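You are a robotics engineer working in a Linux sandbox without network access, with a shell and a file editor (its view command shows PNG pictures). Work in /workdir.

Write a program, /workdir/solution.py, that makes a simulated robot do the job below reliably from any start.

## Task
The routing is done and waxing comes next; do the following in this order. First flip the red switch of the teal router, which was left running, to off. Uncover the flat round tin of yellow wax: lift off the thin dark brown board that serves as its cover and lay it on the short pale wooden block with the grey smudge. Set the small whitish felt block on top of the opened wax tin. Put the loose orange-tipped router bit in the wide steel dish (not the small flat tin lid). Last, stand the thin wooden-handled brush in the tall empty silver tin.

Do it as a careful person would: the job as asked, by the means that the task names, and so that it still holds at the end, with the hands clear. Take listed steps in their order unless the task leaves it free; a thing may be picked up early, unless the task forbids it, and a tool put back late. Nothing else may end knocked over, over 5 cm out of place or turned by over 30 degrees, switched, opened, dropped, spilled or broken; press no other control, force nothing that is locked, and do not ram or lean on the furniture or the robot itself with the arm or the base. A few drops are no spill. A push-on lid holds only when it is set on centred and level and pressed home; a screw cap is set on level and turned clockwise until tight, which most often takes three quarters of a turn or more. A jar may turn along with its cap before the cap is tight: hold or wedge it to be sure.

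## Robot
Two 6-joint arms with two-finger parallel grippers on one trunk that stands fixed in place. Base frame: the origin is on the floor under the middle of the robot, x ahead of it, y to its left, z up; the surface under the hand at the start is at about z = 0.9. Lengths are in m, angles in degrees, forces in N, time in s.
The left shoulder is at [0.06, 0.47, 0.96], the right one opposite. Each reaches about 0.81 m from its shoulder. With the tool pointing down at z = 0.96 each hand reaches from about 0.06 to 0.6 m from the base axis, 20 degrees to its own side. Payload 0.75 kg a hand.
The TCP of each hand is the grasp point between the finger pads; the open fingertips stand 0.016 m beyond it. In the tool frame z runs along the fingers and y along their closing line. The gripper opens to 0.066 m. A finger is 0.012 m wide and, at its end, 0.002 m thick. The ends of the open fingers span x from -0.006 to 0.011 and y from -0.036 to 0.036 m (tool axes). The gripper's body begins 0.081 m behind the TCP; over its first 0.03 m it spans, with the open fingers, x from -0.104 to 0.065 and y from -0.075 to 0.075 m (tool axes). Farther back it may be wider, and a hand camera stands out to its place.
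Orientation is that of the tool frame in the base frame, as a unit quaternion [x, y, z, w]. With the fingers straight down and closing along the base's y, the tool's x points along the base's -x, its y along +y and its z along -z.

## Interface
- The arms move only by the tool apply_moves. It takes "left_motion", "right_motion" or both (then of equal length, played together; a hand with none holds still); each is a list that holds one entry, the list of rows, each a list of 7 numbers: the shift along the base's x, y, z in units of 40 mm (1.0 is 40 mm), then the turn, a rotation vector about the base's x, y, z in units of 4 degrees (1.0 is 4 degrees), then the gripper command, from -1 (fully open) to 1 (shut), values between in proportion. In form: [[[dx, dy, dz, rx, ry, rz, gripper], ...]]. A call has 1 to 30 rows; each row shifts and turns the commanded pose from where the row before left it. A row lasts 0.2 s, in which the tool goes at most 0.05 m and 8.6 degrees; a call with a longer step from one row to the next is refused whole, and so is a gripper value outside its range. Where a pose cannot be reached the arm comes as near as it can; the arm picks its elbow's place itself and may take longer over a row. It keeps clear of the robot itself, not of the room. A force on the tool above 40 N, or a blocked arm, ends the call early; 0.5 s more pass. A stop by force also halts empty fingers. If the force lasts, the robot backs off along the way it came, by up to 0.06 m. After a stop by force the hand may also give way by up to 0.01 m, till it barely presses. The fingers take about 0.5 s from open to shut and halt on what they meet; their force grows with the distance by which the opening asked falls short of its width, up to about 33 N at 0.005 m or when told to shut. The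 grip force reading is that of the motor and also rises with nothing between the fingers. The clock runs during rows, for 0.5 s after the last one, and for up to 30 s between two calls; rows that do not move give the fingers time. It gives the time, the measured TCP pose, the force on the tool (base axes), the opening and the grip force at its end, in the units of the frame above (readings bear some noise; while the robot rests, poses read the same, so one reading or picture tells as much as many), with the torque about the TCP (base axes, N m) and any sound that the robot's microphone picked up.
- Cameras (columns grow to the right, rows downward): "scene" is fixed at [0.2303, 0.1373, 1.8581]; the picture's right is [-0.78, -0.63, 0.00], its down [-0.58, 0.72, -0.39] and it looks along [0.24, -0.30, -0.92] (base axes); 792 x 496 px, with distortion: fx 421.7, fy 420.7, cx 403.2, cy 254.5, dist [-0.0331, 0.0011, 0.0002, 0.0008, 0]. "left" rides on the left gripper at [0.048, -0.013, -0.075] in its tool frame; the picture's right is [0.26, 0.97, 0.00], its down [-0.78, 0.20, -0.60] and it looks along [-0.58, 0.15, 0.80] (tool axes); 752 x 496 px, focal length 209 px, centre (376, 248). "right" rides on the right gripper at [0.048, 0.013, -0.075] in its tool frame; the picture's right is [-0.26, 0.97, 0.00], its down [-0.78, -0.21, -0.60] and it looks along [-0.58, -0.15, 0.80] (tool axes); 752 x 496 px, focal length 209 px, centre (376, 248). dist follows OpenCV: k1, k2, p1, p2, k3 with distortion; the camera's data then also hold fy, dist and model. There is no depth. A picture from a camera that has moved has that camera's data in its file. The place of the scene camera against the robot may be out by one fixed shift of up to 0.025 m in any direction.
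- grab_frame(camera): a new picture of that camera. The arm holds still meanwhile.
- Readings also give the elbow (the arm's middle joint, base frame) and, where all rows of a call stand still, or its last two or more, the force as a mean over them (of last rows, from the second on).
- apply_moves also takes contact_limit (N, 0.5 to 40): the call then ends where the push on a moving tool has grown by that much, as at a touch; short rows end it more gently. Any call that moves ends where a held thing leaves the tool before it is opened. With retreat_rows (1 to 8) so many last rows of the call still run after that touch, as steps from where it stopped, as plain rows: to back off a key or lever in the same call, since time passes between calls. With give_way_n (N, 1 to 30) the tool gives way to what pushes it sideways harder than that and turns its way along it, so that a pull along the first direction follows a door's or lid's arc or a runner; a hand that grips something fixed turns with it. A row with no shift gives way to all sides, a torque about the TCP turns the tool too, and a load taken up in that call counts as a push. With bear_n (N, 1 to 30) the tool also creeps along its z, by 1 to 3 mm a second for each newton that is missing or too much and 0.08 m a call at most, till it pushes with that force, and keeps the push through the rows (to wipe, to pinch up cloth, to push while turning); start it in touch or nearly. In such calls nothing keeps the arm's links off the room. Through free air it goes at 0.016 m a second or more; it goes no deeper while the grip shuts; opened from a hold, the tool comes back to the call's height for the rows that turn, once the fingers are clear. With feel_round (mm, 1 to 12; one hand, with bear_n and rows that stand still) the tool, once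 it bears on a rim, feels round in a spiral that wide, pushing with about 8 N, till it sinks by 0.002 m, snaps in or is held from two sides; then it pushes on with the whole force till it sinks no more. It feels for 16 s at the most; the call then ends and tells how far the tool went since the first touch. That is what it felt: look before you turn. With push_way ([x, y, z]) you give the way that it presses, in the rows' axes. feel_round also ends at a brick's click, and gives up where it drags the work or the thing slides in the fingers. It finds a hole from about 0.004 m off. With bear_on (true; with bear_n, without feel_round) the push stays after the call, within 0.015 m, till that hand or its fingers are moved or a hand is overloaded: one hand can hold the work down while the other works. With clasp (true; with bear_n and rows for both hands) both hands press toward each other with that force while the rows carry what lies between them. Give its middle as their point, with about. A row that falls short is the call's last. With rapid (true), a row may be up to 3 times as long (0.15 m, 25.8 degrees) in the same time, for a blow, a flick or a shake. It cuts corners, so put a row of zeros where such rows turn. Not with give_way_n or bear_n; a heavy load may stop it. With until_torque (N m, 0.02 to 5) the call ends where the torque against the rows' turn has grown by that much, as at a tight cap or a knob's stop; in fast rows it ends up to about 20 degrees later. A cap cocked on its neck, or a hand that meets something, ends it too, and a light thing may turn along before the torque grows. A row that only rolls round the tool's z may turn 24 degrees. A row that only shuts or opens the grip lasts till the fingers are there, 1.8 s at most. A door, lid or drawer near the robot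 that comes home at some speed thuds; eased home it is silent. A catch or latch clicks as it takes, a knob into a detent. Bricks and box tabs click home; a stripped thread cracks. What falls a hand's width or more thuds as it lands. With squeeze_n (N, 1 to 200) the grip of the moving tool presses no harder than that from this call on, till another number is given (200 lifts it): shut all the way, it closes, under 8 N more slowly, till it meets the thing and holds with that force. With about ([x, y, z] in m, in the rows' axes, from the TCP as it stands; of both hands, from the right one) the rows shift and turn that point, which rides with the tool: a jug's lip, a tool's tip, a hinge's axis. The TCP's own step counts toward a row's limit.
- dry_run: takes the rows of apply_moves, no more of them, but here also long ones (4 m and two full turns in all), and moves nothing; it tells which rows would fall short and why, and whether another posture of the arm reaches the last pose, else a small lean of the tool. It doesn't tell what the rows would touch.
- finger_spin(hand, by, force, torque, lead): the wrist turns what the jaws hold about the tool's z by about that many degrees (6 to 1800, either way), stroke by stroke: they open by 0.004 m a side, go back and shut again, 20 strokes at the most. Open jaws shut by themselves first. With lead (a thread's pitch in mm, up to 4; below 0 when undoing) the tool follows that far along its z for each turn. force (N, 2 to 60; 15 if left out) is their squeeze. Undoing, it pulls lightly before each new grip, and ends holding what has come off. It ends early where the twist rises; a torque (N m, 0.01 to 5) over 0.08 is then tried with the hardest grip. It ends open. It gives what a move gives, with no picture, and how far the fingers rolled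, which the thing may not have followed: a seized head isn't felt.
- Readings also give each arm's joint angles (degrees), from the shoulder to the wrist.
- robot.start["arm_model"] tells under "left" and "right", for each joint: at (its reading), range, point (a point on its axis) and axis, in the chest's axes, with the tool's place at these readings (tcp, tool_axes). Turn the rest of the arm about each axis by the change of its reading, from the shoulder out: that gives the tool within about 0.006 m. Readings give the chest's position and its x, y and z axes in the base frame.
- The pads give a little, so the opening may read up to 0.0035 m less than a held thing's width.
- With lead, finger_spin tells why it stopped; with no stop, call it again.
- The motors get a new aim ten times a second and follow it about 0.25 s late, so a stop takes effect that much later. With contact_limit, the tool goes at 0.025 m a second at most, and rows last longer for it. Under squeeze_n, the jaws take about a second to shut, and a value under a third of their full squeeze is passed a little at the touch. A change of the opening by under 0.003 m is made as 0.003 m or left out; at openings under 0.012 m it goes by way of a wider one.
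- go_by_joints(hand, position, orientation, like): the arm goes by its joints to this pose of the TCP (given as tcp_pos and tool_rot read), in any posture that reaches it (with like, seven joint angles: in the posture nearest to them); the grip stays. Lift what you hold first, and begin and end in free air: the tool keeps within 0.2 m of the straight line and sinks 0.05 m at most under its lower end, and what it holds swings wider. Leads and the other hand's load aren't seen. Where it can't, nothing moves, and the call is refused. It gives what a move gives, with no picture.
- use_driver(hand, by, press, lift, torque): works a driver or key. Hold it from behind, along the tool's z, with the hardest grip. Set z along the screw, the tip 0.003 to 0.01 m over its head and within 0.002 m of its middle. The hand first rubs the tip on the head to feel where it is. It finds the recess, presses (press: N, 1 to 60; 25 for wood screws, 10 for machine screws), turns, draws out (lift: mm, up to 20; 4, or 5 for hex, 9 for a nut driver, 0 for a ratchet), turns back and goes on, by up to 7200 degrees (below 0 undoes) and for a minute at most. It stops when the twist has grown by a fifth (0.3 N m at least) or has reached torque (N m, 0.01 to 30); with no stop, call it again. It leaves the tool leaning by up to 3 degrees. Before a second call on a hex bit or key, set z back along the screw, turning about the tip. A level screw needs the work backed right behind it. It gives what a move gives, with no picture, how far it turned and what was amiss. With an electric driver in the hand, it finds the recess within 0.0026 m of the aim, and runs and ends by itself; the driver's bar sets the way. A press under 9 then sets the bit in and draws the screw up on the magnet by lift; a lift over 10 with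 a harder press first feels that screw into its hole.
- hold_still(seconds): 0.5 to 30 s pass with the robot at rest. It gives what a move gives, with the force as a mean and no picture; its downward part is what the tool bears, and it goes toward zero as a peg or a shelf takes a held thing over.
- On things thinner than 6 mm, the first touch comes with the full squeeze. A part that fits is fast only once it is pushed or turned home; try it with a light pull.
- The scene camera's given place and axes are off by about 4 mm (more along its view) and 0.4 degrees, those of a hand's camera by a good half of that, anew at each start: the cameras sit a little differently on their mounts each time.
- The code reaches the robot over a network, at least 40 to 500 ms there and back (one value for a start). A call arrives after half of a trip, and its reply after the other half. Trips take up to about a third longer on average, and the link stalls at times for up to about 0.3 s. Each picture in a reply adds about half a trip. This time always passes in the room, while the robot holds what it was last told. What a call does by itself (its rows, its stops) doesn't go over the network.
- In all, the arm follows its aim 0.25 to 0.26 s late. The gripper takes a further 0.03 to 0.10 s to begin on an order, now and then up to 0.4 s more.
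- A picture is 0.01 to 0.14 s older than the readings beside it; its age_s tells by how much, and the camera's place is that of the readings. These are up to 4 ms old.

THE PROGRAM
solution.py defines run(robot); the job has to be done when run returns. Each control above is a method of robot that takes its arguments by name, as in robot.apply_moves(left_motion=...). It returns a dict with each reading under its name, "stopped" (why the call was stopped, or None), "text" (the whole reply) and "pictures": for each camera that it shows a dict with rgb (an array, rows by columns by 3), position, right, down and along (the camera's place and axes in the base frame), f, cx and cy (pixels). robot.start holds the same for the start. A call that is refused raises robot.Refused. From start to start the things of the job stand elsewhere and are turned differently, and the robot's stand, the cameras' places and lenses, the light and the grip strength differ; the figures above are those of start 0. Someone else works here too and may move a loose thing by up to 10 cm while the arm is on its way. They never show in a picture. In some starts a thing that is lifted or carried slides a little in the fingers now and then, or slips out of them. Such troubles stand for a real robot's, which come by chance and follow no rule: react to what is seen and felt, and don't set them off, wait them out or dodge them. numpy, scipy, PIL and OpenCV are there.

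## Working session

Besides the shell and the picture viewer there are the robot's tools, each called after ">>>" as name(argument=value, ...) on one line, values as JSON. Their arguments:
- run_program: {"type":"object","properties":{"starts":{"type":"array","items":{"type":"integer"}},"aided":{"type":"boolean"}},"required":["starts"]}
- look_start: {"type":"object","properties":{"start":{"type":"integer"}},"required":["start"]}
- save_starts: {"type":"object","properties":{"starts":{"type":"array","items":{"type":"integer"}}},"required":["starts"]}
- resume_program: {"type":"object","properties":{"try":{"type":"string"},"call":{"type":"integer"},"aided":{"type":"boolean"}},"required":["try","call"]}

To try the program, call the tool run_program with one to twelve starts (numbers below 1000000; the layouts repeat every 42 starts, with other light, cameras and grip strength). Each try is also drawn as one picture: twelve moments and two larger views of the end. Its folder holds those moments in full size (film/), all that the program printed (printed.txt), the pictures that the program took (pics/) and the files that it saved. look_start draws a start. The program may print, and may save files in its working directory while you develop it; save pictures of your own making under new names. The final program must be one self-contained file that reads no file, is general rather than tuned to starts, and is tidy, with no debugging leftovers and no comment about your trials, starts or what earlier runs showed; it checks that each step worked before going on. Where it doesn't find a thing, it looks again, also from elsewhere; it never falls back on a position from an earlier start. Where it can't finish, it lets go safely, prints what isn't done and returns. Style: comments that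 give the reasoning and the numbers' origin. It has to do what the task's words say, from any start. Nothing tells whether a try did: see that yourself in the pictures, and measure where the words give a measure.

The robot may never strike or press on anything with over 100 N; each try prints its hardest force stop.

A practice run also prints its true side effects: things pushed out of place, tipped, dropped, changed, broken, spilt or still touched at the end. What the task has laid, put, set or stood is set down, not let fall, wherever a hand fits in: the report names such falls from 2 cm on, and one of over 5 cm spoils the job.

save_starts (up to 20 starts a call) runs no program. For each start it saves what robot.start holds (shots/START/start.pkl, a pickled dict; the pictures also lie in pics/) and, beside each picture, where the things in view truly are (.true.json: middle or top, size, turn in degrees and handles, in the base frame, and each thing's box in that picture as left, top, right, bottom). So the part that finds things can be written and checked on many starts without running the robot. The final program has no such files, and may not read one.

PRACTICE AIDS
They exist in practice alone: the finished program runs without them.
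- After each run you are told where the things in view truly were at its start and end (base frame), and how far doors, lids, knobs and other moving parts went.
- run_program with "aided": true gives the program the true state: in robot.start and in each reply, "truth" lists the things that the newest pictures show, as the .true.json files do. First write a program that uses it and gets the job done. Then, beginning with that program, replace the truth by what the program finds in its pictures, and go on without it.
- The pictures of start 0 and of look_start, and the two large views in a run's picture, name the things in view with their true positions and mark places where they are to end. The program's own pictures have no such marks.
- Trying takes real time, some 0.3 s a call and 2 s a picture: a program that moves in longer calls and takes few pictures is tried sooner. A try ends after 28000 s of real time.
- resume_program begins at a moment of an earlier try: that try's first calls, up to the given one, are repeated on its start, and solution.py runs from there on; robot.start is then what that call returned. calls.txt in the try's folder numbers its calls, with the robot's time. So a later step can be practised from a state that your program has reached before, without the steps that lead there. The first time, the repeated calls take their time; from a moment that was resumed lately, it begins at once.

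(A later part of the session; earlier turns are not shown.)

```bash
""","""            _, firsts, kind = np.unique(grips.reshape(-1, 16).round(3), axis=0, return_index=True, return_inverse=True)
            onward = (self.bound(side, targets[0] @ inv(grips[firsts])[:, None]) + targets[1]).min(1, initial=np.inf)[kind]
            legs, leaving = np.zeros((len(tools), 2, 3)), {}
"""),
("""                        grip = grips[some[k]]
                        key = tuple(grip.round(3).flat)
                        leaving[key] = leaving.get(key) or self.leave(side, name, grip, targets, into)
""","""                        key = kind[some[k]]
                        leaving[key] = leaving.get(key) or self.leave(side, name, grips[some[k]], targets, into)
"""),
("Station(cost, side, tools[i], grips[i], legs[i])","Station(cost, side, tools[i], legs[i], into)"),
("""        tools, flaws = targets[0] @ inv(grip), targets[1]
        if like:
            flaws = flaws + np.minimum(60 * apart(tools, like.tool), 2)
""","""        tools = targets[0] @ inv(grip)
        flaws = targets[1] + (self.bias(side, tools, like) if like else 0)
"""),
("Station(cost, side, tools[i], grip, legs[i])\n","""Station(cost, side, tools[i], legs[i], into)

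    def choose(self, name, plan):
        \"\"\"Plan for the thing's destination or, if that is awkward, for a stopover on the bench.\"\"\"
        targets = goals(name, self.belief.where(DESTINATION[name]))
        best = plan(targets, DESTINATION[name])
        if best.cost > 4:
            stopover = plan(self.stopovers(name, targets), 'bench')
            best = stopover if stopover.cost + 3 + 3 * self.whim < best.cost else best
        return best
"""),
("""        if like:
            flaws = flaws + np.minimum(60 * apart(tools, like.tool), 2)
        stroke, best = -0.024 * UP, NOWHERE
        for side in SIDES:
""","""        stroke, best = rotate(self.belief.where('router'), np.array([-0.004, 0, -0.026])), NOWHERE
        for side in SIDES:
            flaws = drawback + self.bias(side, tools, like)

"""),
("        flaws = 2 * azimuth ** 2 +","        drawback = 2 * azimuth ** 2 +"),
("""        # and go to where the paddle's top is when it is off (0.134).""","""        # and go down and a little outwards, for leverage, to where the paddle's top is when it is off."""),
("""Station(cost, side, tools[i], None, stroke)
        return best
""","""Station(cost, side, tools[i], stroke)
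        return best

    def drag(self, name, like=None):
        \"\"\"The best station to slide a flat thing out of a corner, with the shut fingertips pressed on its top.\"\"\"
        belief, pose = self.belief, self.belief.where(name)
        others = [other for other in belief.things() if other != name]
        heading, far = combinations(np.arange(0, 360, 15) * DEG, [0.04, 0.07, 0.1, 0.13])
        ways = far[:, None] * np.c_[np.cos(heading), np.sin(heading), 0 * far]
        swept = place(pose, SKINS[name]) + (ways[:, None] * np.linspace(0.15, 1, 7)[:, None])[:, :, None]
        gaps = np.min([belief.clutter_distance(swept)] + [self.distances(swept, other) for other in others], (0, 3))
        merit = (6 * far + 2 * tightness(gaps, ROOM / 2).max(1) + 3 * tightness(gaps[:, -1], 2 * ROOM)
                 + 25 * tightness(length((pose[:3, 3] + ways - belief.where('router')[:3, 3])[:, :2]), 0.2))
        # The bench is known to go on where it has been seen bare, and under the thing itself.
        on_bench = belief.mapped(belief.bare, swept[:, -1]).mean(1) > 0.6
        usable = np.flatnonzero(on_bench & (gaps.min(1) > -0.001))
        usable = usable[np.argsort(merit[usable])[:8]]
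        way, along, azimuth, tilt, roll = combinations(usable, [0, -0.015, 0.015], np.arange(0, 360, 20) * DEG,
                                                       np.array([15, 30, 45, 55]) * DEG, np.arange(0, 360, 90) * DEG)
        spots = (pose @ shift(along, 0, SKINS[name][:, 2].max() + 0.005 * np.sin(tilt) * np.abs(np.cos(roll))))[:, :3, 3]
        tools, best = shift(*spots.T) @ pointing(azimuth, tilt, roll) @ shift(-PAD_X, 0, -TIP), NOWHERE
        for side in SIDES:
            flaws = merit[way] + 60 * np.abs(along) + tilt ** 2 + self.bias(side, tools, like)

            def full_cost(some):
                back, onward = -tools[some, None, :3, 2], ways[way[some], None]
                legs = [back * [[STAND_OFF], [0.03]], onward * [[0], [0.3], [0.6], [1]], onward + back * STAND_OFF]
                return (flaws[some] + self.leg_cost(side, tools[some], np.hstack(legs), 0, None, None, [name, 'bench'])
                        + self.leg_cost(side, tools[some], back * [[STAND_OFF], [0.06]], WIDEST) / 2)

            i, cost = cheapest(self.bound(side, tools) + flaws, full_cost, 40, 200)
            if cost < best.cost:
                best = Station(cost, side, tools[i], ways[way[i]])
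        return best

    def peek(self, station, name):
        \"\"\"Joints near a set-down from which the hand's camera sees the destination past load and fingers.\"\"\"
        belief, side = self.belief, station.side
        offsets = np.array(combinations(*[np.arange(-0.12, 0.121, 0.03)] * 2, [0, 0.04, 0.08]))
        tools = shift(*(station.leg[1][:, None] + offsets)) @ station.tool
        rim = place(belief.where(station.into), SKINS[station.into][SKINS[station.into][:, 2] > 0][::2])
        points, camera = place(inv(tools), rim).reshape(-1, 3), belief.poses[side + ' camera']
        seen = place(inv(camera), points)
        shown = (np.abs(seen[:, :2]) < seen[:, 2:] * [1.6, 1.05]).all(1)      # the field of view, less a margin
        for solid, pose in ([(solid, belief.poses[name]) for solid in SHAPES[name]]
                            + [(FINGERS[s], shift(y=s * WIDTH[name] / 2)) for s in FINGERS]):
            shown &= ~solid.hides(place(inv(pose), camera[None, :3, 3])[0], place(inv(pose), points))
        joints = self.joints(side, tools)
        flaws = 5 * np.maximum(0.85 - shown.reshape(len(tools), -1).mean(1), 0) + 8 * length(offsets.T) + strain(joints) / 2
        i, _ = cheapest(flaws, lambda some: flaws[some] + 10 * tightness(
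            self.gaps(side, joints[some], WIDTH[name], name, belief.poses[name]), 1.5 * ROOM).sum(1), 10, 100)
        return joints[i]
"""),
("def viewpoint(self, side, point, whim):","def viewpoint(self, side, point):"),
("sees a point from above; whim mixes chance into the choice.","sees a point from above; None if there are none."),
(" + whim * self.belief.random.random(len(tilt))"," + self.whim * self.belief.random.random(len(tilt))"),
])
sub('src/f_arms.py',[('''# Measured on the arms: friction acts as play, so that a joint rests this far short of its command...
PLAY = np.array([0.25, 0.85, 0.6, 0.15, 0.28, 0.18]) * DEG
DROOP = np.array([0, 0.3, 1.4, 0, -0.9, 0]) * DEG       # ...and the arm's weight turns it on by this much
''',''),
('''def row_share''','''def play_and_droop(joints):
    """How far short of its command friction stops each joint, and how far the arm's weight turns it on.

    Measured by stepping each joint to and fro. At the shoulder both grow with the wrist's reach.
    """
    reach = UPPER_ARM * np.sin(joints[1] + CRANK) + FOREARM * np.sin(joints[1] + joints[2])
    return np.array([[0.1, 0.48 + 1.45 * reach, 0.38, 0.12, 0.18, 0.1], [0, 3.1 * reach, 0.3, 0, 0, 0]]) * DEG


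def row_share'''),
("{side: np.zeros(6) for side in SIDES}      # where each command stands within the play","{side: np.zeros(6) for side in SIDES}      # where each command stands in the play, -1 to 1\n        self.clicked = False"),
("""        if reply['stopped']:""","""        self.clicked |= 'click' in reply['text']
        if reply['stopped']:"""),
("""np.clip(slack[-1] + 2 * PLAY * step / (0.1 * DEG), -PLAY, PLAY))
        aims = tool_at(side, way + slack - DROOP)
""","""np.clip(slack[-1] + 2 * step / (0.1 * DEG), -1, 1))
        play, droop = np.moveaxis([play_and_droop(joints) for joints in way], 1, 0)
        aims = tool_at(side, way + play * slack - droop)
"""),
("within=0.0015","within=0.002"),
("""    def travel(self""","""    def press_till_click(self, side, lowest):
        \"\"\"Move the command on downwards, about 5 N at a time, and a last time after the click; then take it back.\"\"\"
        step, count = np.array([[0, 0, -0.0025, 0, 0, 0]] * 2), 0
        while count < 7 and self.belief.where(side)[2, 3] > lowest:
            count, done = count + 1, self.clicked
            self.send(side, step)
            if done:
                break
        self.send(side, -step * count)

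    def travel(self"""),
("""            load = next((name for name in belief.things() if belief.holder.get(name) == side), None)
""","""            load = belief.load(side)
""")])
sub('src/d_belief.py',[("    def doubt(self","""    def load(self, side):
        return next((name for name in SHAPES if self.holder.get(name) == side), None)

    def doubt(self""")])
E
cat > src/g_job.py <<'E'
# ---------------------------------------------------------------- the job

OTHER = {'left': 'right', 'right': 'left'}
# Spots on the bench at which the hands look to survey it; the first of each side covers its half.
SURVEY = {side: [np.array([x, -sign * y, BENCH]) for x, y in [(0.5, 0.2), (0.42, 0), (0.62, 0.3), (0.6, 0.1), (0.4, 0.35)]]
          for side, sign in SIDES.items()}
ATTEMPTS = 8
CORNERED = 9        # a grasp that costs more than this has only a few millimetres to spare


class Job:
    def __init__(self, robot):
        self.robot = robot
        self.belief = Belief(robot.start)
        self.planner = Planner(self.belief)
        self.arms = Arms(robot, self.belief, self.planner)
        self.view = None
        self.drags = 0

    # ---- looking

    def look(self, camera, *wanted, everywhere=False):
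        """Take a picture and learn from it; whether it shows the first of the wanted things."""
        picture = self.robot.grab_frame(camera=camera)['pictures'][camera]
        self.view, seen = self.belief.observe(camera, picture, wanted, everywhere)
        return bool(wanted) and wanted[0] in seen

    def go(self, side, joints):
        self.arms.park(OTHER[side])
        self.arms.travel(side, joints)

    def look_at(self, side, point, *wanted, everywhere=False):
        joints = self.planner.viewpoint(side, point)
        if joints is None or self.belief.load(side):
            return False
        self.arms.set_jaws(side, WIDEST)
        self.go(side, joints)
        return self.look(side, *wanted, everywhere=everywhere)

    def overview(self, *wanted, everywhere=False):
        self.arms.park()
        seen = self.look('scene', *wanted, everywhere=everywhere)
        self.belief.map_bench(self.view)
        return seen

    def survey(self):
        """Find the things from above, and tie each arm to them by a look of its own."""
        self.overview(*SHAPES)
        self.find('router')
        for side in SIDES:
            self.look_at(side, SURVEY[side][0], *SHAPES)
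        self.overview(*SHAPES)
        for name in SHAPES:         # all of them have to be steered round from the start
            self.find(name)
        return True

    def find(self, name):
        """Make sure that a thing's place is known: look round where it was, then all over the bench."""
        belief = self.belief
        if belief.knows(name):
            return
        if name in belief.poses:
            point = belief.where(name)[:3, 3]
            for side in sorted(SIDES, key=lambda side: length(point - shoulder(side))):
                if self.look_at(side, point, name):
                    return
        if self.overview(name, everywhere=True):
            return
        for spots in zip(*SURVEY.values()):
            for side, point in zip(SIDES, spots):
                if self.look_at(side, point, name, everywhere=True):
                    return
        raise Trouble('the %s is nowhere to be seen' % name)

    def close_in(self, name, station, plan):
        """Go to just short of a station and look, planning anew till the plan holds from close by."""
        for _ in range(5):
            if station is NOWHERE:
                raise Trouble('no hand can get at the %s' % name)
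            side = station.side
            self.go(side, self.planner.joints(side, station.tool @ shift(z=-STAND_OFF)))
            self.arms.set_jaws(side, WIDEST)
            if not self.look(side, name):
                self.belief.missing.add(name)
                raise Trouble('the %s is not where it was' % name)
            before, station = station, plan(station)
            if station.side == side and apart(station.tool, before.tool) < 0.015:
                return station
        raise Trouble('the %s does not keep still' % name)

    def home_in(self, name, station):
        """Come to 30 mm from a station and look once more; the station's tool pose as it then is."""
        pose = self.belief.where(name)
        self.arms.reach(station.side, station.tool @ shift(z=-0.03), STEADY, within=0.003, tries=2)
        if not self.look(station.side, name) or apart(self.belief.where(name), pose) > 0.012:
            raise Trouble('the %s has moved' % name)
        return self.belief.where(name) @ inv(pose) @ station.tool

    def back_off(self, side):
        """Draw the empty hand back along its fingers, as far as the arm allows, and open it."""
        tools = self.belief.where(side) @ shift(z=-STAND_OFF * np.array([1, 0.7, 0.4]))
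        for tool in tools[np.isfinite(strain(self.planner.joints(side, tools)))][:1]:
            self.arms.reach(side, tool, STEADY, tries=1)
        self.arms.set_jaws(side, WIDEST)

    # ---- the switch

    def switch_is_off(self):
        """By the last picture: whether red shows where the paddle's end is when it is right down."""
        self.view.blockers = [body for body in self.view.blockers if body[0] != 'router']
        end = PADDLE_OFF.spots[0][PADDLE_OFF.spots[0][:, 0] < -0.053]
        return (self.view.share_of('red', place(self.belief.where('router'), end)) or 0) > 0.6

    def switch_off(self):
        belief, arms = self.belief, self.arms
        self.find('router')
        station = self.close_in('router', self.planner.flip(), self.planner.flip)
        if self.switch_is_off():
            return True
        side = station.side
        arms.set_jaws(side, 0)
        tool = self.home_in('router', station)
        if arms.reach(side, tool) > 0.007:
            raise Trouble('the fingertips did not get over the switch')
        arms.clicked = False
        arms.reach(side, shift(*station.leg) @ tool, tries=1)
        # A stiff switch presses the router down on its springs, by up to 14 mm, before it goes over.
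        arms.press_till_click(side, tool[2, 3] + station.leg[2] - 0.012)
        belief.shapes['router'][-1] = PADDLE_OFF
        self.back_off(side)
        return self.look(side, 'router') and self.switch_is_off()

    # ---- taking and leaving things

    def slide_out(self, name):
        """Slide a cornered thing into the open; False if there is no way to."""
        def plan(like=None):
            return self.planner.drag(name, like)

        station = plan()
        if station is NOWHERE:
            return False
        self.drags += 1
        station = self.close_in(name, station, plan)
        self.arms.set_jaws(station.side, 0)
        tool = self.home_in(name, station)
        self.arms.reach(station.side, tool)
        pressed = shift(z=-0.007) @ tool         # the arm gives about 1 mm for each newton
        self.arms.follow(station.side, self.planner.joints(station.side, shift(*np.outer(station.leg, np.linspace(0, 1, 5))) @ pressed), GENTLE)
        self.belief.put(name, shift(*station.leg) @ self.belief.where(name), RESTING_SPREAD)
        self.back_off(station.side)
        self.look(station.side, name)
        return True

    def take(self, name):
        """Grip a thing and lift it; False if it had to be slid out of a corner first."""
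        belief, arms, planner = self.belief, self.arms, self.planner

        def plan(like=None):
            return planner.choose(name, lambda targets, into: planner.pick(name, targets, into, like))

        station = plan()
        if station.cost > CORNERED + 4 * self.drags and name != 'bit' and self.slide_out(name):
            return False
        station = self.close_in(name, station, plan)
        side = station.side
        arms.set_jaws(side, GAPE[name])
        tool = self.home_in(name, station)
        if arms.reach(side, tool) > 0.007:
            raise Trouble('the fingers did not get round the %s' % name)
        belief.handled.add(name)
        if name == 'felt':
            belief.shapes[name] = USED_FELT
        arms.set_jaws(side, 0)
        if not -0.007 < belief.opening[side] - WIDTH[name] < 0.004:     # it reads up to 3.5 mm too small
            raise Trouble('the fingers missed the %s' % name)
        hand, pose = belief.where(side), belief.where(name)
        if name == 'bit':       # round, so any spin will do: the one that has its y along the closing line
            pose = pose @ turn('z', np.arctan2(-pose[:3, 0] @ hand[:3, 1], pose[:3, 1] @ hand[:3, 1]))
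        belief.put(name, hand @ squared(inv(hand) @ pose), HELD_SPREAD, side)
        for corner, pace in zip(station.leg, (GENTLE, STEADY)):
            arms.reach(side, shift(*corner) @ tool, pace, tries=1)
        return True

    def leave(self, name, choose):
        """Carry a held thing to where it is to go, following that if it is moved, and set it down."""
        belief, arms, planner = self.belief, self.arms, self.planner
        side = belief.holder[name]

        def plan(like=None):
            if belief.opening[side] < 0.003:
                raise Trouble('the %s has slipped out' % name)
            station = choose(name, lambda targets, into: planner.leave(side, name, belief.poses[name], targets, into, like))
            if station is NOWHERE:
                raise Trouble('the %s cannot be set down as it is held' % name)
            return station

        self.look(side, name)
        station = plan()
        if station.into != 'bench':
            self.go(side, planner.peek(station, name))
            if not self.look(side, station.into, name) and not self.look('scene', station.into):
                raise Trouble('the %s is not where it was' % station.into)
            station = plan(station)
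        for _ in range(4):
            self.go(side, planner.joints(side, shift(*station.leg[1]) @ station.tool))
            self.look(side, name, station.into)
            if station.into in belief.missing:
                raise Trouble('the %s has been moved' % station.into)
            before, station = station, plan(station)
            if apart(station.tool, before.tool) < 0.015:
                break
        arms.reach(side, shift(*station.leg[1]) @ station.tool, within=0.004, tries=2)
        if arms.reach(side, shift(*station.leg[0]) @ station.tool, within=0.003, tries=2) > 0.015:
            raise Trouble('the %s is caught on something' % name)
        # Aiming 2 mm too low sets the thing down for certain, with a few newtons.
        arms.reach(side, shift(z=-0.002) @ station.tool, within=0.004, tries=2)
        belief.put(name, belief.where(name), LOOSE_SPREAD)
        arms.set_jaws(side, GAPE[name])
        self.back_off(side)
        if not self.look(side, name):
            belief.missing.add(name)

    def in_place(self, name):
        """Whether a thing was seen, since it was let go, resting well inside its destination."""
        belief = self.belief
        if not belief.knows(name) or name in belief.holder or name not in belief.handled:
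            return False
        pose, destination = belief.where(name), belief.where(DESTINATION[name])
        x, y, z = (inv(destination) @ pose)[:3, 3]
        if name == 'board':
            return abs(x) < 0.05 and abs(y) < 0.018 and abs(z - 0.016) < 0.006
        if name == 'felt':
            return np.hypot(x, y) < 0.022 and abs(z - 0.025) < 0.008
        if name == 'bit':
            return np.hypot(x, y) < 0.06
        foot = (pose @ shift(-0.086) - destination)[:3, 3]
        return pose[2, 0] > 0.7 and length(foot[:2]) < 0.034 and foot[2] < -0.02

    def transfer(self, name):
        belief = self.belief
        self.overview(name, *SHAPES)
        self.find(name)
        if self.in_place(name):
            return True
        self.find(DESTINATION[name])
        if name in belief.holder or self.take(name):
            self.leave(name, self.planner.choose)
        return self.in_place(name)

    # ---- keeping at it

    def recover(self):
        """After trouble, free each hand that holds nothing, so that the step can begin anew."""
        belief, arms = self.belief, self.arms
        for side in SIDES:
            name = belief.load(side)
            if name and belief.opening[side] > 0.003:
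                continue
            if name:        # it has slipped out, and lies somewhere below
                belief.put(name, shift(*belief.where(name)[:2, 3]) @ RESTS[name][-1][0], RESTING_SPREAD)
                belief.missing.add(name)
            elif belief.opening[side] > 0.003 and arms.jaws[side] == 1:       # shut on something, where it lies
                arms.set_jaws(side, min(WIDEST, belief.opening[side] + 0.025))
            if self.planner.gaps(side, belief.true_joints(side), belief.opening[side]).min() < ROOM:
                self.back_off(side)
            arms.set_jaws(side, WIDEST)

    def persist(self, step, *details):
        """Do a step again and again till it tells that it has worked; whether it did."""
        troubled = False
        for attempt in range(ATTEMPTS):
            self.planner.whim = 0.5 * attempt
            try:
                if troubled:
                    self.recover()
                troubled = False
                if step(*details):
                    return True
            except (Trouble, self.robot.Refused) as trouble:
                print('Trouble:', trouble)
                troubled = True
        return False

    def clear_away(self):
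        """Set down on the bench whatever is still held, and take the hands away."""
        def on_the_bench(name, plan):
            return plan(self.planner.stopovers(name, goals(name, self.belief.where(DESTINATION[name]))), 'bench')

        self.recover()
        for name in filter(None, map(self.belief.load, SIDES)):
            self.leave(name, on_the_bench)
        self.arms.park()
        return True


def run(robot):
    job = Job(robot)
    steps = [('find the things', job.survey), ('switch the router off', job.switch_off)]
    steps += [('move the %s to the %s' % pair, job.transfer, pair[0]) for pair in DESTINATION.items()]
    # Later steps may have disturbed earlier ones, so each thing is looked at once more with the hands away.
    steps += [('check the %s' % name, job.transfer, name) for name in DESTINATION]
    while steps and job.persist(*steps[0][1:]):
        steps.pop(0)
    job.persist(job.clear_away)
    print('Not done: ' + ', '.join(step[0] for step in steps) if steps else 'All done.')
E
python3 - <<'E'
s=open('/workdir/src/z_dev.py').read()
s=s.replace("_LOG=[];","_print=print; _DBG=open('dbg.txt','w')\ndef print(*a,**k):\n    _print(*a,file=_DBG,flush=True)\n    if a and isinstance(a[0],str) and any(w in a[0] for w in('TROUBLE','STOPPED','END','All done','Not done','Traceback')): _print(*a)\n_LOG=[];")
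s=s.replace("traceback.print_exc(file=__import__('sys').stdout)","print(traceback.format_exc())")
s=s.replace("def _desc(P,st): return 'NOWHERE' if st is NOWHERE else '%s cost %.1f az %.0f tilt %.0f q %s at %s'%(st.side,st.cost,np.arctan2(st.tool[1,2],st.tool[0,2])/DEG,np.arccos(-st.tool[2,2])/DEG,np.round(P.joints(st.side,st.tool)/DEG).astype(int),np.round(inv(st.grip)[:3,3]*1e3).astype(int) if st.grip is not None else '')",
"def _desc(P,st): return 'NOWHERE' if st is NOWHERE else '%s cost %.1f az %.0f tilt %.0f q %s into %s leg %s'%(st.side,st.cost,np.arctan2(st.tool[1,2],st.tool[0,2])/DEG,np.arccos(-st.tool[2,2])/DEG,np.round(P.joints(st.side,st.tool)/DEG).astype(int),st.into,np.round(np.reshape(st.leg,(-1,3))[-1]*1e3).astype(int))")
s=s.replace("('pick','leave','flip','route')","('pick','leave','flip','route','drag')")
s=s.replace("    d['off']=B.shapes['router'][-1] is PADDLE_OFF\n","    d['off']=B.shapes['router'][-1] is PADDLE_OFF; d['used']=B.shapes['felt'] is USED_FELT\n")
s=s.replace("if n in B.poses and (n in wanted or n in B.holder):","if n in B.poses and (n in wanted or n in B.holder):")
open('/workdir/src/z_dev.py','w').write(s)
s=open('/workdir/rv2.py').read()
s=s.replace("        if off:","        if d.get('used'): B.shapes['felt']=USED_FELT\n        if off:")
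open('/workdir/rv2.py','w').write(s)
E
python3 build.py dev
cat > tplan.py <<'E'
from tp import *
def desc(P,st): return 'NOWHERE' if st is NOWHERE else '%-5s %4.1f az %4.0f tilt %3.0f %s'%(st.side,st.cost,np.arctan2(st.tool[1,2],st.tool[0,2])/DEG,np.arccos(-st.tool[2,2])/DEG,st.into or np.round(st.leg*1e3))
def world(s):
    B=Belief(load(s)); T=truth(s)
    for n in T: B.put(n,T[n],RESTING_SPREAD)
    B.bare[:]=True; B.bare[:,:int((T['router'][0,3]-.26-MAP_CORNER[0])/MAP_CELL)]=False
    for side in SIDES: B.joints[side]=PARK
    return B
def sim(B,P,n,show):
    dn=DESTINATION[n]; drags=0
    for k in range(4):
        t=time.time(); st=P.choose(n,lambda tg,into:P.pick(n,tg,into)); o=f'{n:5s} pick {desc(P,st)} {time.time()-t:.1f}s'
        if st.cost>CORNERED+4*drags and n!='bit':
            t=time.time(); d=P.drag(n); o+=f' DRAG {desc(P,d)} {time.time()-t:.1f}s'
            if d is not NOWHERE: show(o); drags+=1; B.put(n,shift(*d.leg)@B.where(n),RESTING_SPREAD); continue
        if st is NOWHERE: show(o); return
        pose=B.where(n); hand=st.tool
        if n=='bit': pose = pose @ turn('z', np.arctan2(-pose[:3, 0] @ hand[:3, 1], pose[:3, 1] @ hand[:3, 1]))
        grip=squared(inv(hand)@pose); g=P.gaps(st.side,P.joints(st.side,st.tool),GAPE[n],None,None,('bench',n,'wax tin' if n=='board' else ''))[2:].min()
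        lv=P.choose(n,lambda tg,into:P.leave(st.side,n,grip,tg,into)); o+=f' gap {g*1e3:.0f} | leave {desc(P,lv)}'
        if st.cost>3.5 or k or lv.into!=dn: show(o)
        B.put(n,lv.tool@grip,RESTING_SPREAD)
        if lv.into==dn: return
if __name__=='__main__':
  for s in eval(sys.argv[1]):
    B=world(s); P=Planner(B); f=P.flip()
    if f.cost>1.5: print(s,'flip',desc(P,f))
    for n in DESTINATION: sim(B,P,n,lambda o:print(s,o,flush=True))
E
(python3 tplan.py "range(0,20)" > v/p1.txt 2>&1 &) ; timeout 560 python3 tplan.py "range(20,40)" > v/p2.txt 2>&1; sleep 15; cat v/p1.txt v/p2.txt
```

```text
{'stopped': None, 't': 67.9, 'chest position': [-0.0002, 0.0001, 0.96], 'chest axes': [[1.0, 0.0, 0.0002], [0.0, 1.0, -0.0001], [-0.0002, 0.0001, 1.0]], 'heard': 'click', 'pictures': {}}
0 felt  pick NOWHERE 3.3s DRAG left   2.7 az    0 tilt  45 [-130.    0.    0.] 1.5s
0 felt  pick left   0.7 az -141 tilt   0 wax tin 0.3s gap 17 | leave left   0.0 az  135 tilt   0 wax tin
3 felt  pick right  8.5 az   35 tilt  41 wax tin 4.5s gap 18 | leave right  1.4 az   45 tilt  46 wax tin
4 felt  pick left   4.5 az  -67 tilt  33 wax tin 2.1s gap 9 | leave left   0.0 az  -30 tilt  32 wax tin
13 bit   pick right  7.0 az    6 tilt  72 dish 0.4s gap 4 | leave right  0.3 az   18 tilt  18 dish
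15 felt  pick left   3.6 az  -84 tilt  48 wax tin 0.9s gap 14 | leave left   0.1 az -120 tilt  48 wax tin
17 felt  pick left   6.1 az   -2 tilt  33 wax tin 2.5s gap 10 | leave left   0.0 az  -15 tilt  32 wax tin
18 brush pick right  0.4 az   28 tilt  24 bench 0.9s gap 18 | leave right  0.3 az  120 tilt  24 bench
18 brush pick right  0.3 az  -60 tilt  16 tall tin 0.1s gap 20 | leave right  0.3 az  -10 tilt  74 tall tin
19 brush pick left   0.3 az   70 tilt   0 bench 0.8s gap 24 | leave left   0.3 az  -90 tilt   0 bench
19 brush pick right  0.5 az   90 tilt  24 tall tin 0.1s gap 17 | leave right  0.2 az   38 tilt  66 tall tin
21 brush pick left   0.4 az  -69 tilt  16 bench 0.9s gap 20 | leave left   0.3 az  -60 tilt  16 bench
21 brush pick right  0.4 az  -60 tilt  16 tall tin 0.1s gap 20 | leave right  0.3 az   70 tilt  74 tall tin
22 felt  pick right 11.3 az   36 tilt  49 wax tin 4.1s DRAG left   1.1 az  -40 tilt  30 [-126.   34.    0.] 0.4s
22 felt  pick left   0.2 az   56 tilt   0 wax tin 0.3s gap 17 | leave left   0.0 az  135 tilt   0 wax tin
23 brush pick left   0.8 az  -28 tilt  24 bench 0.9s gap 17 | leave left   0.3 az  -90 tilt  24 bench
23 brush pick right  0.5 az   90 tilt  24 tall tin 0.1s gap 17 | leave right  0.1 az    8 tilt  66 tall tin
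26 felt  pick left   9.0 az  -67 tilt  41 wax tin 5.5s gap 3 | leave left   0.1 az  -60 tilt  40 wax tin
30 felt  pick left   9.7 az -102 tilt  41 wax tin 3.0s DRAG left   1.2 az  -20 tilt  30 [-130.    0.    0.] 0.2s
30 felt  pick left   0.2 az   77 tilt   0 wax tin 0.3s gap 17 | leave left   0.0 az  -30 tilt   0 wax tin
30 brush pick left   0.4 az    5 tilt  16 bench 0.5s gap 21 | leave left   0.2 az  -90 tilt  16 bench
30 brush pick right  0.7 az   90 tilt  24 tall tin 0.1s gap 17 | leave right  0.3 az    6 tilt  66 tall tin
31 felt  pick left   3.7 az  -23 tilt  24 wax tin 0.8s gap 14 | leave left   0.0 az  -15 tilt  24 wax tin
34 felt  pick left   7.0 az  -20 tilt  40 wax tin 3.2s gap 6 | leave left   0.1 az -120 tilt  40 wax tin
38 felt  pick right  2.5 az   49 tilt  26 bench 2.6s gap 14 | leave right  0.0 az   90 tilt  24 bench
38 felt  pick left   0.2 az  -90 tilt   0 wax tin 0.3s gap 17 | leave left   0.0 az  -30 tilt   0 wax tin
```

```bash
cd /workdir && ls && wc -l src/* && cat src/g_job.py
```

```text
build.py
cal.py
cal2.py
colst.py
crop.py
ex1.py
ex2.py
ex3.py
ex4.py
explore_head.py
fb.py
fing.py
fing2.py
geo.py
grid.py
jl.py
kin.py
lay.py
m1.py
mont.py
outl.py
pics
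rect.py
runs
rv.py
rv2.py
shots
sol.py
solution.py
src
src_bak1
start0
t0.py
tab.py
tp.py
tplan.py
ts.py
v
zoom.py
  135 src/a_geometry.py
  151 src/b_shapes.py
  236 src/c_seeing.py
  339 src/d_belief.py
  381 src/e_planner.py
  109 src/f_arms.py
  306 src/g_job.py
   76 src/z_dev.py
 1733 total
# ---------------------------------------------------------------- the job

OTHER = {'left': 'right', 'right': 'left'}
# Spots on the bench at which the hands look to survey it; the first of each side covers its half.
SURVEY = {side: [np.array([x, -sign * y, BENCH]) for x, y in [(0.5, 0.2), (0.42, 0), (0.62, 0.3), (0.6, 0.1), (0.4, 0.35)]]
          for side, sign in SIDES.items()}
ATTEMPTS = 8
CORNERED = 9        # a grasp that costs more than this has only a few millimetres to spare


class Job:
    def __init__(self, robot):
        self.robot = robot
        self.belief = Belief(robot.start)
        self.planner = Planner(self.belief)
        self.arms = Arms(robot, self.belief, self.planner)
        self.view = None
        self.drags = 0

    # ---- looking

    def look(self, camera, *wanted, everywhere=False):
        """Take a picture and learn from it; whether it shows the first of the wanted things."""
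        picture = self.robot.grab_frame(camera=camera)['pictures'][camera]
        self.view, seen = self.belief.observe(camera, picture, wanted, everywhere)
        return bool(wanted) and wanted[0] in seen

    def go(self, side, joints):
        self.arms.park(OTHER[side])
        self.arms.travel(side, joints)

    def look_at(self, side, point, *wanted, everywhere=False):
        joints = self.planner.viewpoint(side, point)
        if joints is None or self.belief.load(side):
            return False
        self.arms.set_jaws(side, WIDEST)
        self.go(side, joints)
        return self.look(side, *wanted, everywhere=everywhere)

    def overview(self, *wanted, everywhere=False):
        self.arms.park()
        seen = self.look('scene', *wanted, everywhere=everywhere)
        self.belief.map_bench(self.view)
        return seen

    def survey(self):
        """Find the things from above, and tie each arm to them by a look of its own."""
        self.overview(*SHAPES)
        self.find('router')
        for side in SIDES:
            self.look_at(side, SURVEY[side][0], *SHAPES)
        self.overview(*SHAPES)
        for name in SHAPES:         # all of them have to be steered round from the start
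            self.find(name)
        return True

    def find(self, name):
        """Make sure that a thing's place is known: look round where it was, then all over the bench."""
        belief = self.belief
        if belief.knows(name):
            return
        if name in belief.poses:
            point = belief.where(name)[:3, 3]
            for side in sorted(SIDES, key=lambda side: length(point - shoulder(side))):
                if self.look_at(side, point, name):
                    return
        if self.overview(name, everywhere=True):
            return
        for spots in zip(*SURVEY.values()):
            for side, point in zip(SIDES, spots):
                if self.look_at(side, point, name, everywhere=True):
                    return
        raise Trouble('the %s is nowhere to be seen' % name)

    def close_in(self, name, station, plan):
        """Go to just short of a station and look, planning anew till the plan holds from close by."""
        for _ in range(5):
            if station is NOWHERE:
                raise Trouble('no hand can get at the %s' % name)
            side = station.side
            self.go(side, self.planner.joints(side, station.tool @ shift(z=-STAND_OFF)))
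            self.arms.set_jaws(side, WIDEST)
            if not self.look(side, name):
                self.belief.missing.add(name)
                raise Trouble('the %s is not where it was' % name)
            before, station = station, plan(station)
            if station.side == side and apart(station.tool, before.tool) < 0.015:
                return station
        raise Trouble('the %s does not keep still' % name)

    def home_in(self, name, station):
        """Come to 30 mm from a station and look once more; the station's tool pose as it then is."""
        pose = self.belief.where(name)
        self.arms.reach(station.side, station.tool @ shift(z=-0.03), STEADY, within=0.003, tries=2)
        if not self.look(station.side, name) or apart(self.belief.where(name), pose) > 0.012:
            raise Trouble('the %s has moved' % name)
        return self.belief.where(name) @ inv(pose) @ station.tool

    def back_off(self, side):
        """Draw the empty hand back along its fingers, as far as the arm allows, and open it."""
        tools = self.belief.where(side) @ shift(z=-STAND_OFF * np.array([1, 0.7, 0.4]))
        for tool in tools[np.isfinite(strain(self.planner.joints(side, tools)))][:1]:
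            self.arms.reach(side, tool, STEADY, tries=1)
        self.arms.set_jaws(side, WIDEST)

    # ---- the switch

    def switch_is_off(self):
        """By the last picture: whether red shows where the paddle's end is when it is right down."""
        self.view.blockers = [body for body in self.view.blockers if body[0] != 'router']
        end = PADDLE_OFF.spots[0][PADDLE_OFF.spots[0][:, 0] < -0.053]
        return (self.view.share_of('red', place(self.belief.where('router'), end)) or 0) > 0.6

    def switch_off(self):
        belief, arms = self.belief, self.arms
        self.find('router')
        station = self.close_in('router', self.planner.flip(), self.planner.flip)
        if self.switch_is_off():
            return True
        side = station.side
        arms.set_jaws(side, 0)
        tool = self.home_in('router', station)
        if arms.reach(side, tool) > 0.007:
            raise Trouble('the fingertips did not get over the switch')
        arms.clicked = False
        arms.reach(side, shift(*station.leg) @ tool, tries=1)
        # A stiff switch presses the router down on its springs, by up to 14 mm, before it goes over.
        arms.press_till_click(side, tool[2, 3] + station.leg[2] - 0.012)
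        belief.shapes['router'][-1] = PADDLE_OFF
        self.back_off(side)
        return self.look(side, 'router') and self.switch_is_off()

    # ---- taking and leaving things

    def slide_out(self, name):
        """Slide a cornered thing into the open; False if there is no way to."""
        def plan(like=None):
            return self.planner.drag(name, like)

        station = plan()
        if station is NOWHERE:
            return False
        self.drags += 1
        station = self.close_in(name, station, plan)
        self.arms.set_jaws(station.side, 0)
        tool = self.home_in(name, station)
        self.arms.reach(station.side, tool)
        pressed = shift(z=-0.007) @ tool         # the arm gives about 1 mm for each newton
        self.arms.follow(station.side, self.planner.joints(station.side, shift(*np.outer(station.leg, np.linspace(0, 1, 5))) @ pressed), GENTLE)
        self.belief.put(name, shift(*station.leg) @ self.belief.where(name), RESTING_SPREAD)
        self.back_off(station.side)
        self.look(station.side, name)
        return True

    def take(self, name):
        """Grip a thing and lift it; False if it had to be slid out of a corner first."""
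        belief, arms, planner = self.belief, self.arms, self.planner

        def plan(like=None):
            return planner.choose(name, lambda targets, into: planner.pick(name, targets, into, like))

        station = plan()
        if station.cost > CORNERED + 4 * self.drags and name != 'bit' and self.slide_out(name):
            return False
        station = self.close_in(name, station, plan)
        side = station.side
        arms.set_jaws(side, GAPE[name])
        tool = self.home_in(name, station)
        if arms.reach(side, tool) > 0.007:
            raise Trouble('the fingers did not get round the %s' % name)
        belief.handled.add(name)
        if name == 'felt':
            belief.shapes[name] = USED_FELT
        arms.set_jaws(side, 0)
        if not -0.007 < belief.opening[side] - WIDTH[name] < 0.004:     # it reads up to 3.5 mm too small
            raise Trouble('the fingers missed the %s' % name)
        hand, pose = belief.where(side), belief.where(name)
        if name == 'bit':       # round, so any spin will do: the one that has its y along the closing line
            pose = pose @ turn('z', np.arctan2(-pose[:3, 0] @ hand[:3, 1], pose[:3, 1] @ hand[:3, 1]))
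        belief.put(name, hand @ squared(inv(hand) @ pose), HELD_SPREAD, side)
        for corner, pace in zip(station.leg, (GENTLE, STEADY)):
            arms.reach(side, shift(*corner) @ tool, pace, tries=1)
        return True

    def leave(self, name, choose):
        """Carry a held thing to where it is to go, following that if it is moved, and set it down."""
        belief, arms, planner = self.belief, self.arms, self.planner
        side = belief.holder[name]

        def plan(like=None):
            if belief.opening[side] < 0.003:
                raise Trouble('the %s has slipped out' % name)
            station = choose(name, lambda targets, into: planner.leave(side, name, belief.poses[name], targets, into, like))
            if station is NOWHERE:
                raise Trouble('the %s cannot be set down as it is held' % name)
            return station

        self.look(side, name)
        station = plan()
        if station.into != 'bench':
            self.go(side, planner.peek(station, name))
            if not self.look(side, station.into, name) and not self.look('scene', station.into):
                raise Trouble('the %s is not where it was' % station.into)
            station = plan(station)
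        for _ in range(4):
            self.go(side, planner.joints(side, shift(*station.leg[1]) @ station.tool))
            self.look(side, name, station.into)
            if station.into in belief.missing:
                raise Trouble('the %s has been moved' % station.into)
            before, station = station, plan(station)
            if apart(station.tool, before.tool) < 0.015:
                break
        arms.reach(side, shift(*station.leg[1]) @ station.tool, within=0.004, tries=2)
        if arms.reach(side, shift(*station.leg[0]) @ station.tool, within=0.003, tries=2) > 0.015:
            raise Trouble('the %s is caught on something' % name)
        # Aiming 2 mm too low sets the thing down for certain, with a few newtons.
        arms.reach(side, shift(z=-0.002) @ station.tool, within=0.004, tries=2)
        belief.put(name, belief.where(name), LOOSE_SPREAD)
        arms.set_jaws(side, GAPE[name])
        self.back_off(side)
        if not self.look(side, name):
            belief.missing.add(name)

    def in_place(self, name):
        """Whether a thing was seen, since it was let go, resting well inside its destination."""
        belief = self.belief
        if not belief.knows(name) or name in belief.holder or name not in belief.handled:
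            return False
        pose, destination = belief.where(name), belief.where(DESTINATION[name])
        x, y, z = (inv(destination) @ pose)[:3, 3]
        if name == 'board':
            return abs(x) < 0.05 and abs(y) < 0.018 and abs(z - 0.016) < 0.006
        if name == 'felt':
            return np.hypot(x, y) < 0.022 and abs(z - 0.025) < 0.008
        if name == 'bit':
            return np.hypot(x, y) < 0.06
        foot = (pose @ shift(-0.086) - destination)[:3, 3]
        return pose[2, 0] > 0.7 and length(foot[:2]) < 0.034 and foot[2] < -0.02

    def transfer(self, name):
        belief = self.belief
        self.overview(name, *SHAPES)
        self.find(name)
        if self.in_place(name):
            return True
        self.find(DESTINATION[name])
        if name in belief.holder or self.take(name):
            self.leave(name, self.planner.choose)
        return self.in_place(name)

    # ---- keeping at it

    def recover(self):
        """After trouble, free each hand that holds nothing, so that the step can begin anew."""
        belief, arms = self.belief, self.arms
        for side in SIDES:
            name = belief.load(side)
            if name and belief.opening[side] > 0.003:
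                continue
            if name:        # it has slipped out, and lies somewhere below
                belief.put(name, shift(*belief.where(name)[:2, 3]) @ RESTS[name][-1][0], RESTING_SPREAD)
                belief.missing.add(name)
            elif belief.opening[side] > 0.003 and arms.jaws[side] == 1:       # shut on something, where it lies
                arms.set_jaws(side, min(WIDEST, belief.opening[side] + 0.025))
            if self.planner.gaps(side, belief.true_joints(side), belief.opening[side]).min() < ROOM:
                self.back_off(side)
            arms.set_jaws(side, WIDEST)

    def persist(self, step, *details):
        """Do a step again and again till it tells that it has worked; whether it did."""
        troubled = False
        for attempt in range(ATTEMPTS):
            self.planner.whim = 0.5 * attempt
            try:
                if troubled:
                    self.recover()
                troubled = False
                if step(*details):
                    return True
            except (Trouble, self.robot.Refused) as trouble:
                print('Trouble:', trouble)
                troubled = True
        return False

    def clear_away(self):
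        """Set down on the bench whatever is still held, and take the hands away."""
        def on_the_bench(name, plan):
            return plan(self.planner.stopovers(name, goals(name, self.belief.where(DESTINATION[name]))), 'bench')

        self.recover()
        for name in filter(None, map(self.belief.load, SIDES)):
            self.leave(name, on_the_bench)
        self.arms.park()
        return True


def run(robot):
    job = Job(robot)
    steps = [('find the things', job.survey), ('switch the router off', job.switch_off)]
    steps += [('move the %s to the %s' % pair, job.transfer, pair[0]) for pair in DESTINATION.items()]
    # Later steps may have disturbed earlier ones, so each thing is looked at once more with the hands away.
    steps += [('check the %s' % name, job.transfer, name) for name in DESTINATION]
    while steps and job.persist(*steps[0][1:]):
        steps.pop(0)
    job.persist(job.clear_away)
    print('Not done: ' + ', '.join(step[0] for step in steps) if steps else 'All done.')
```

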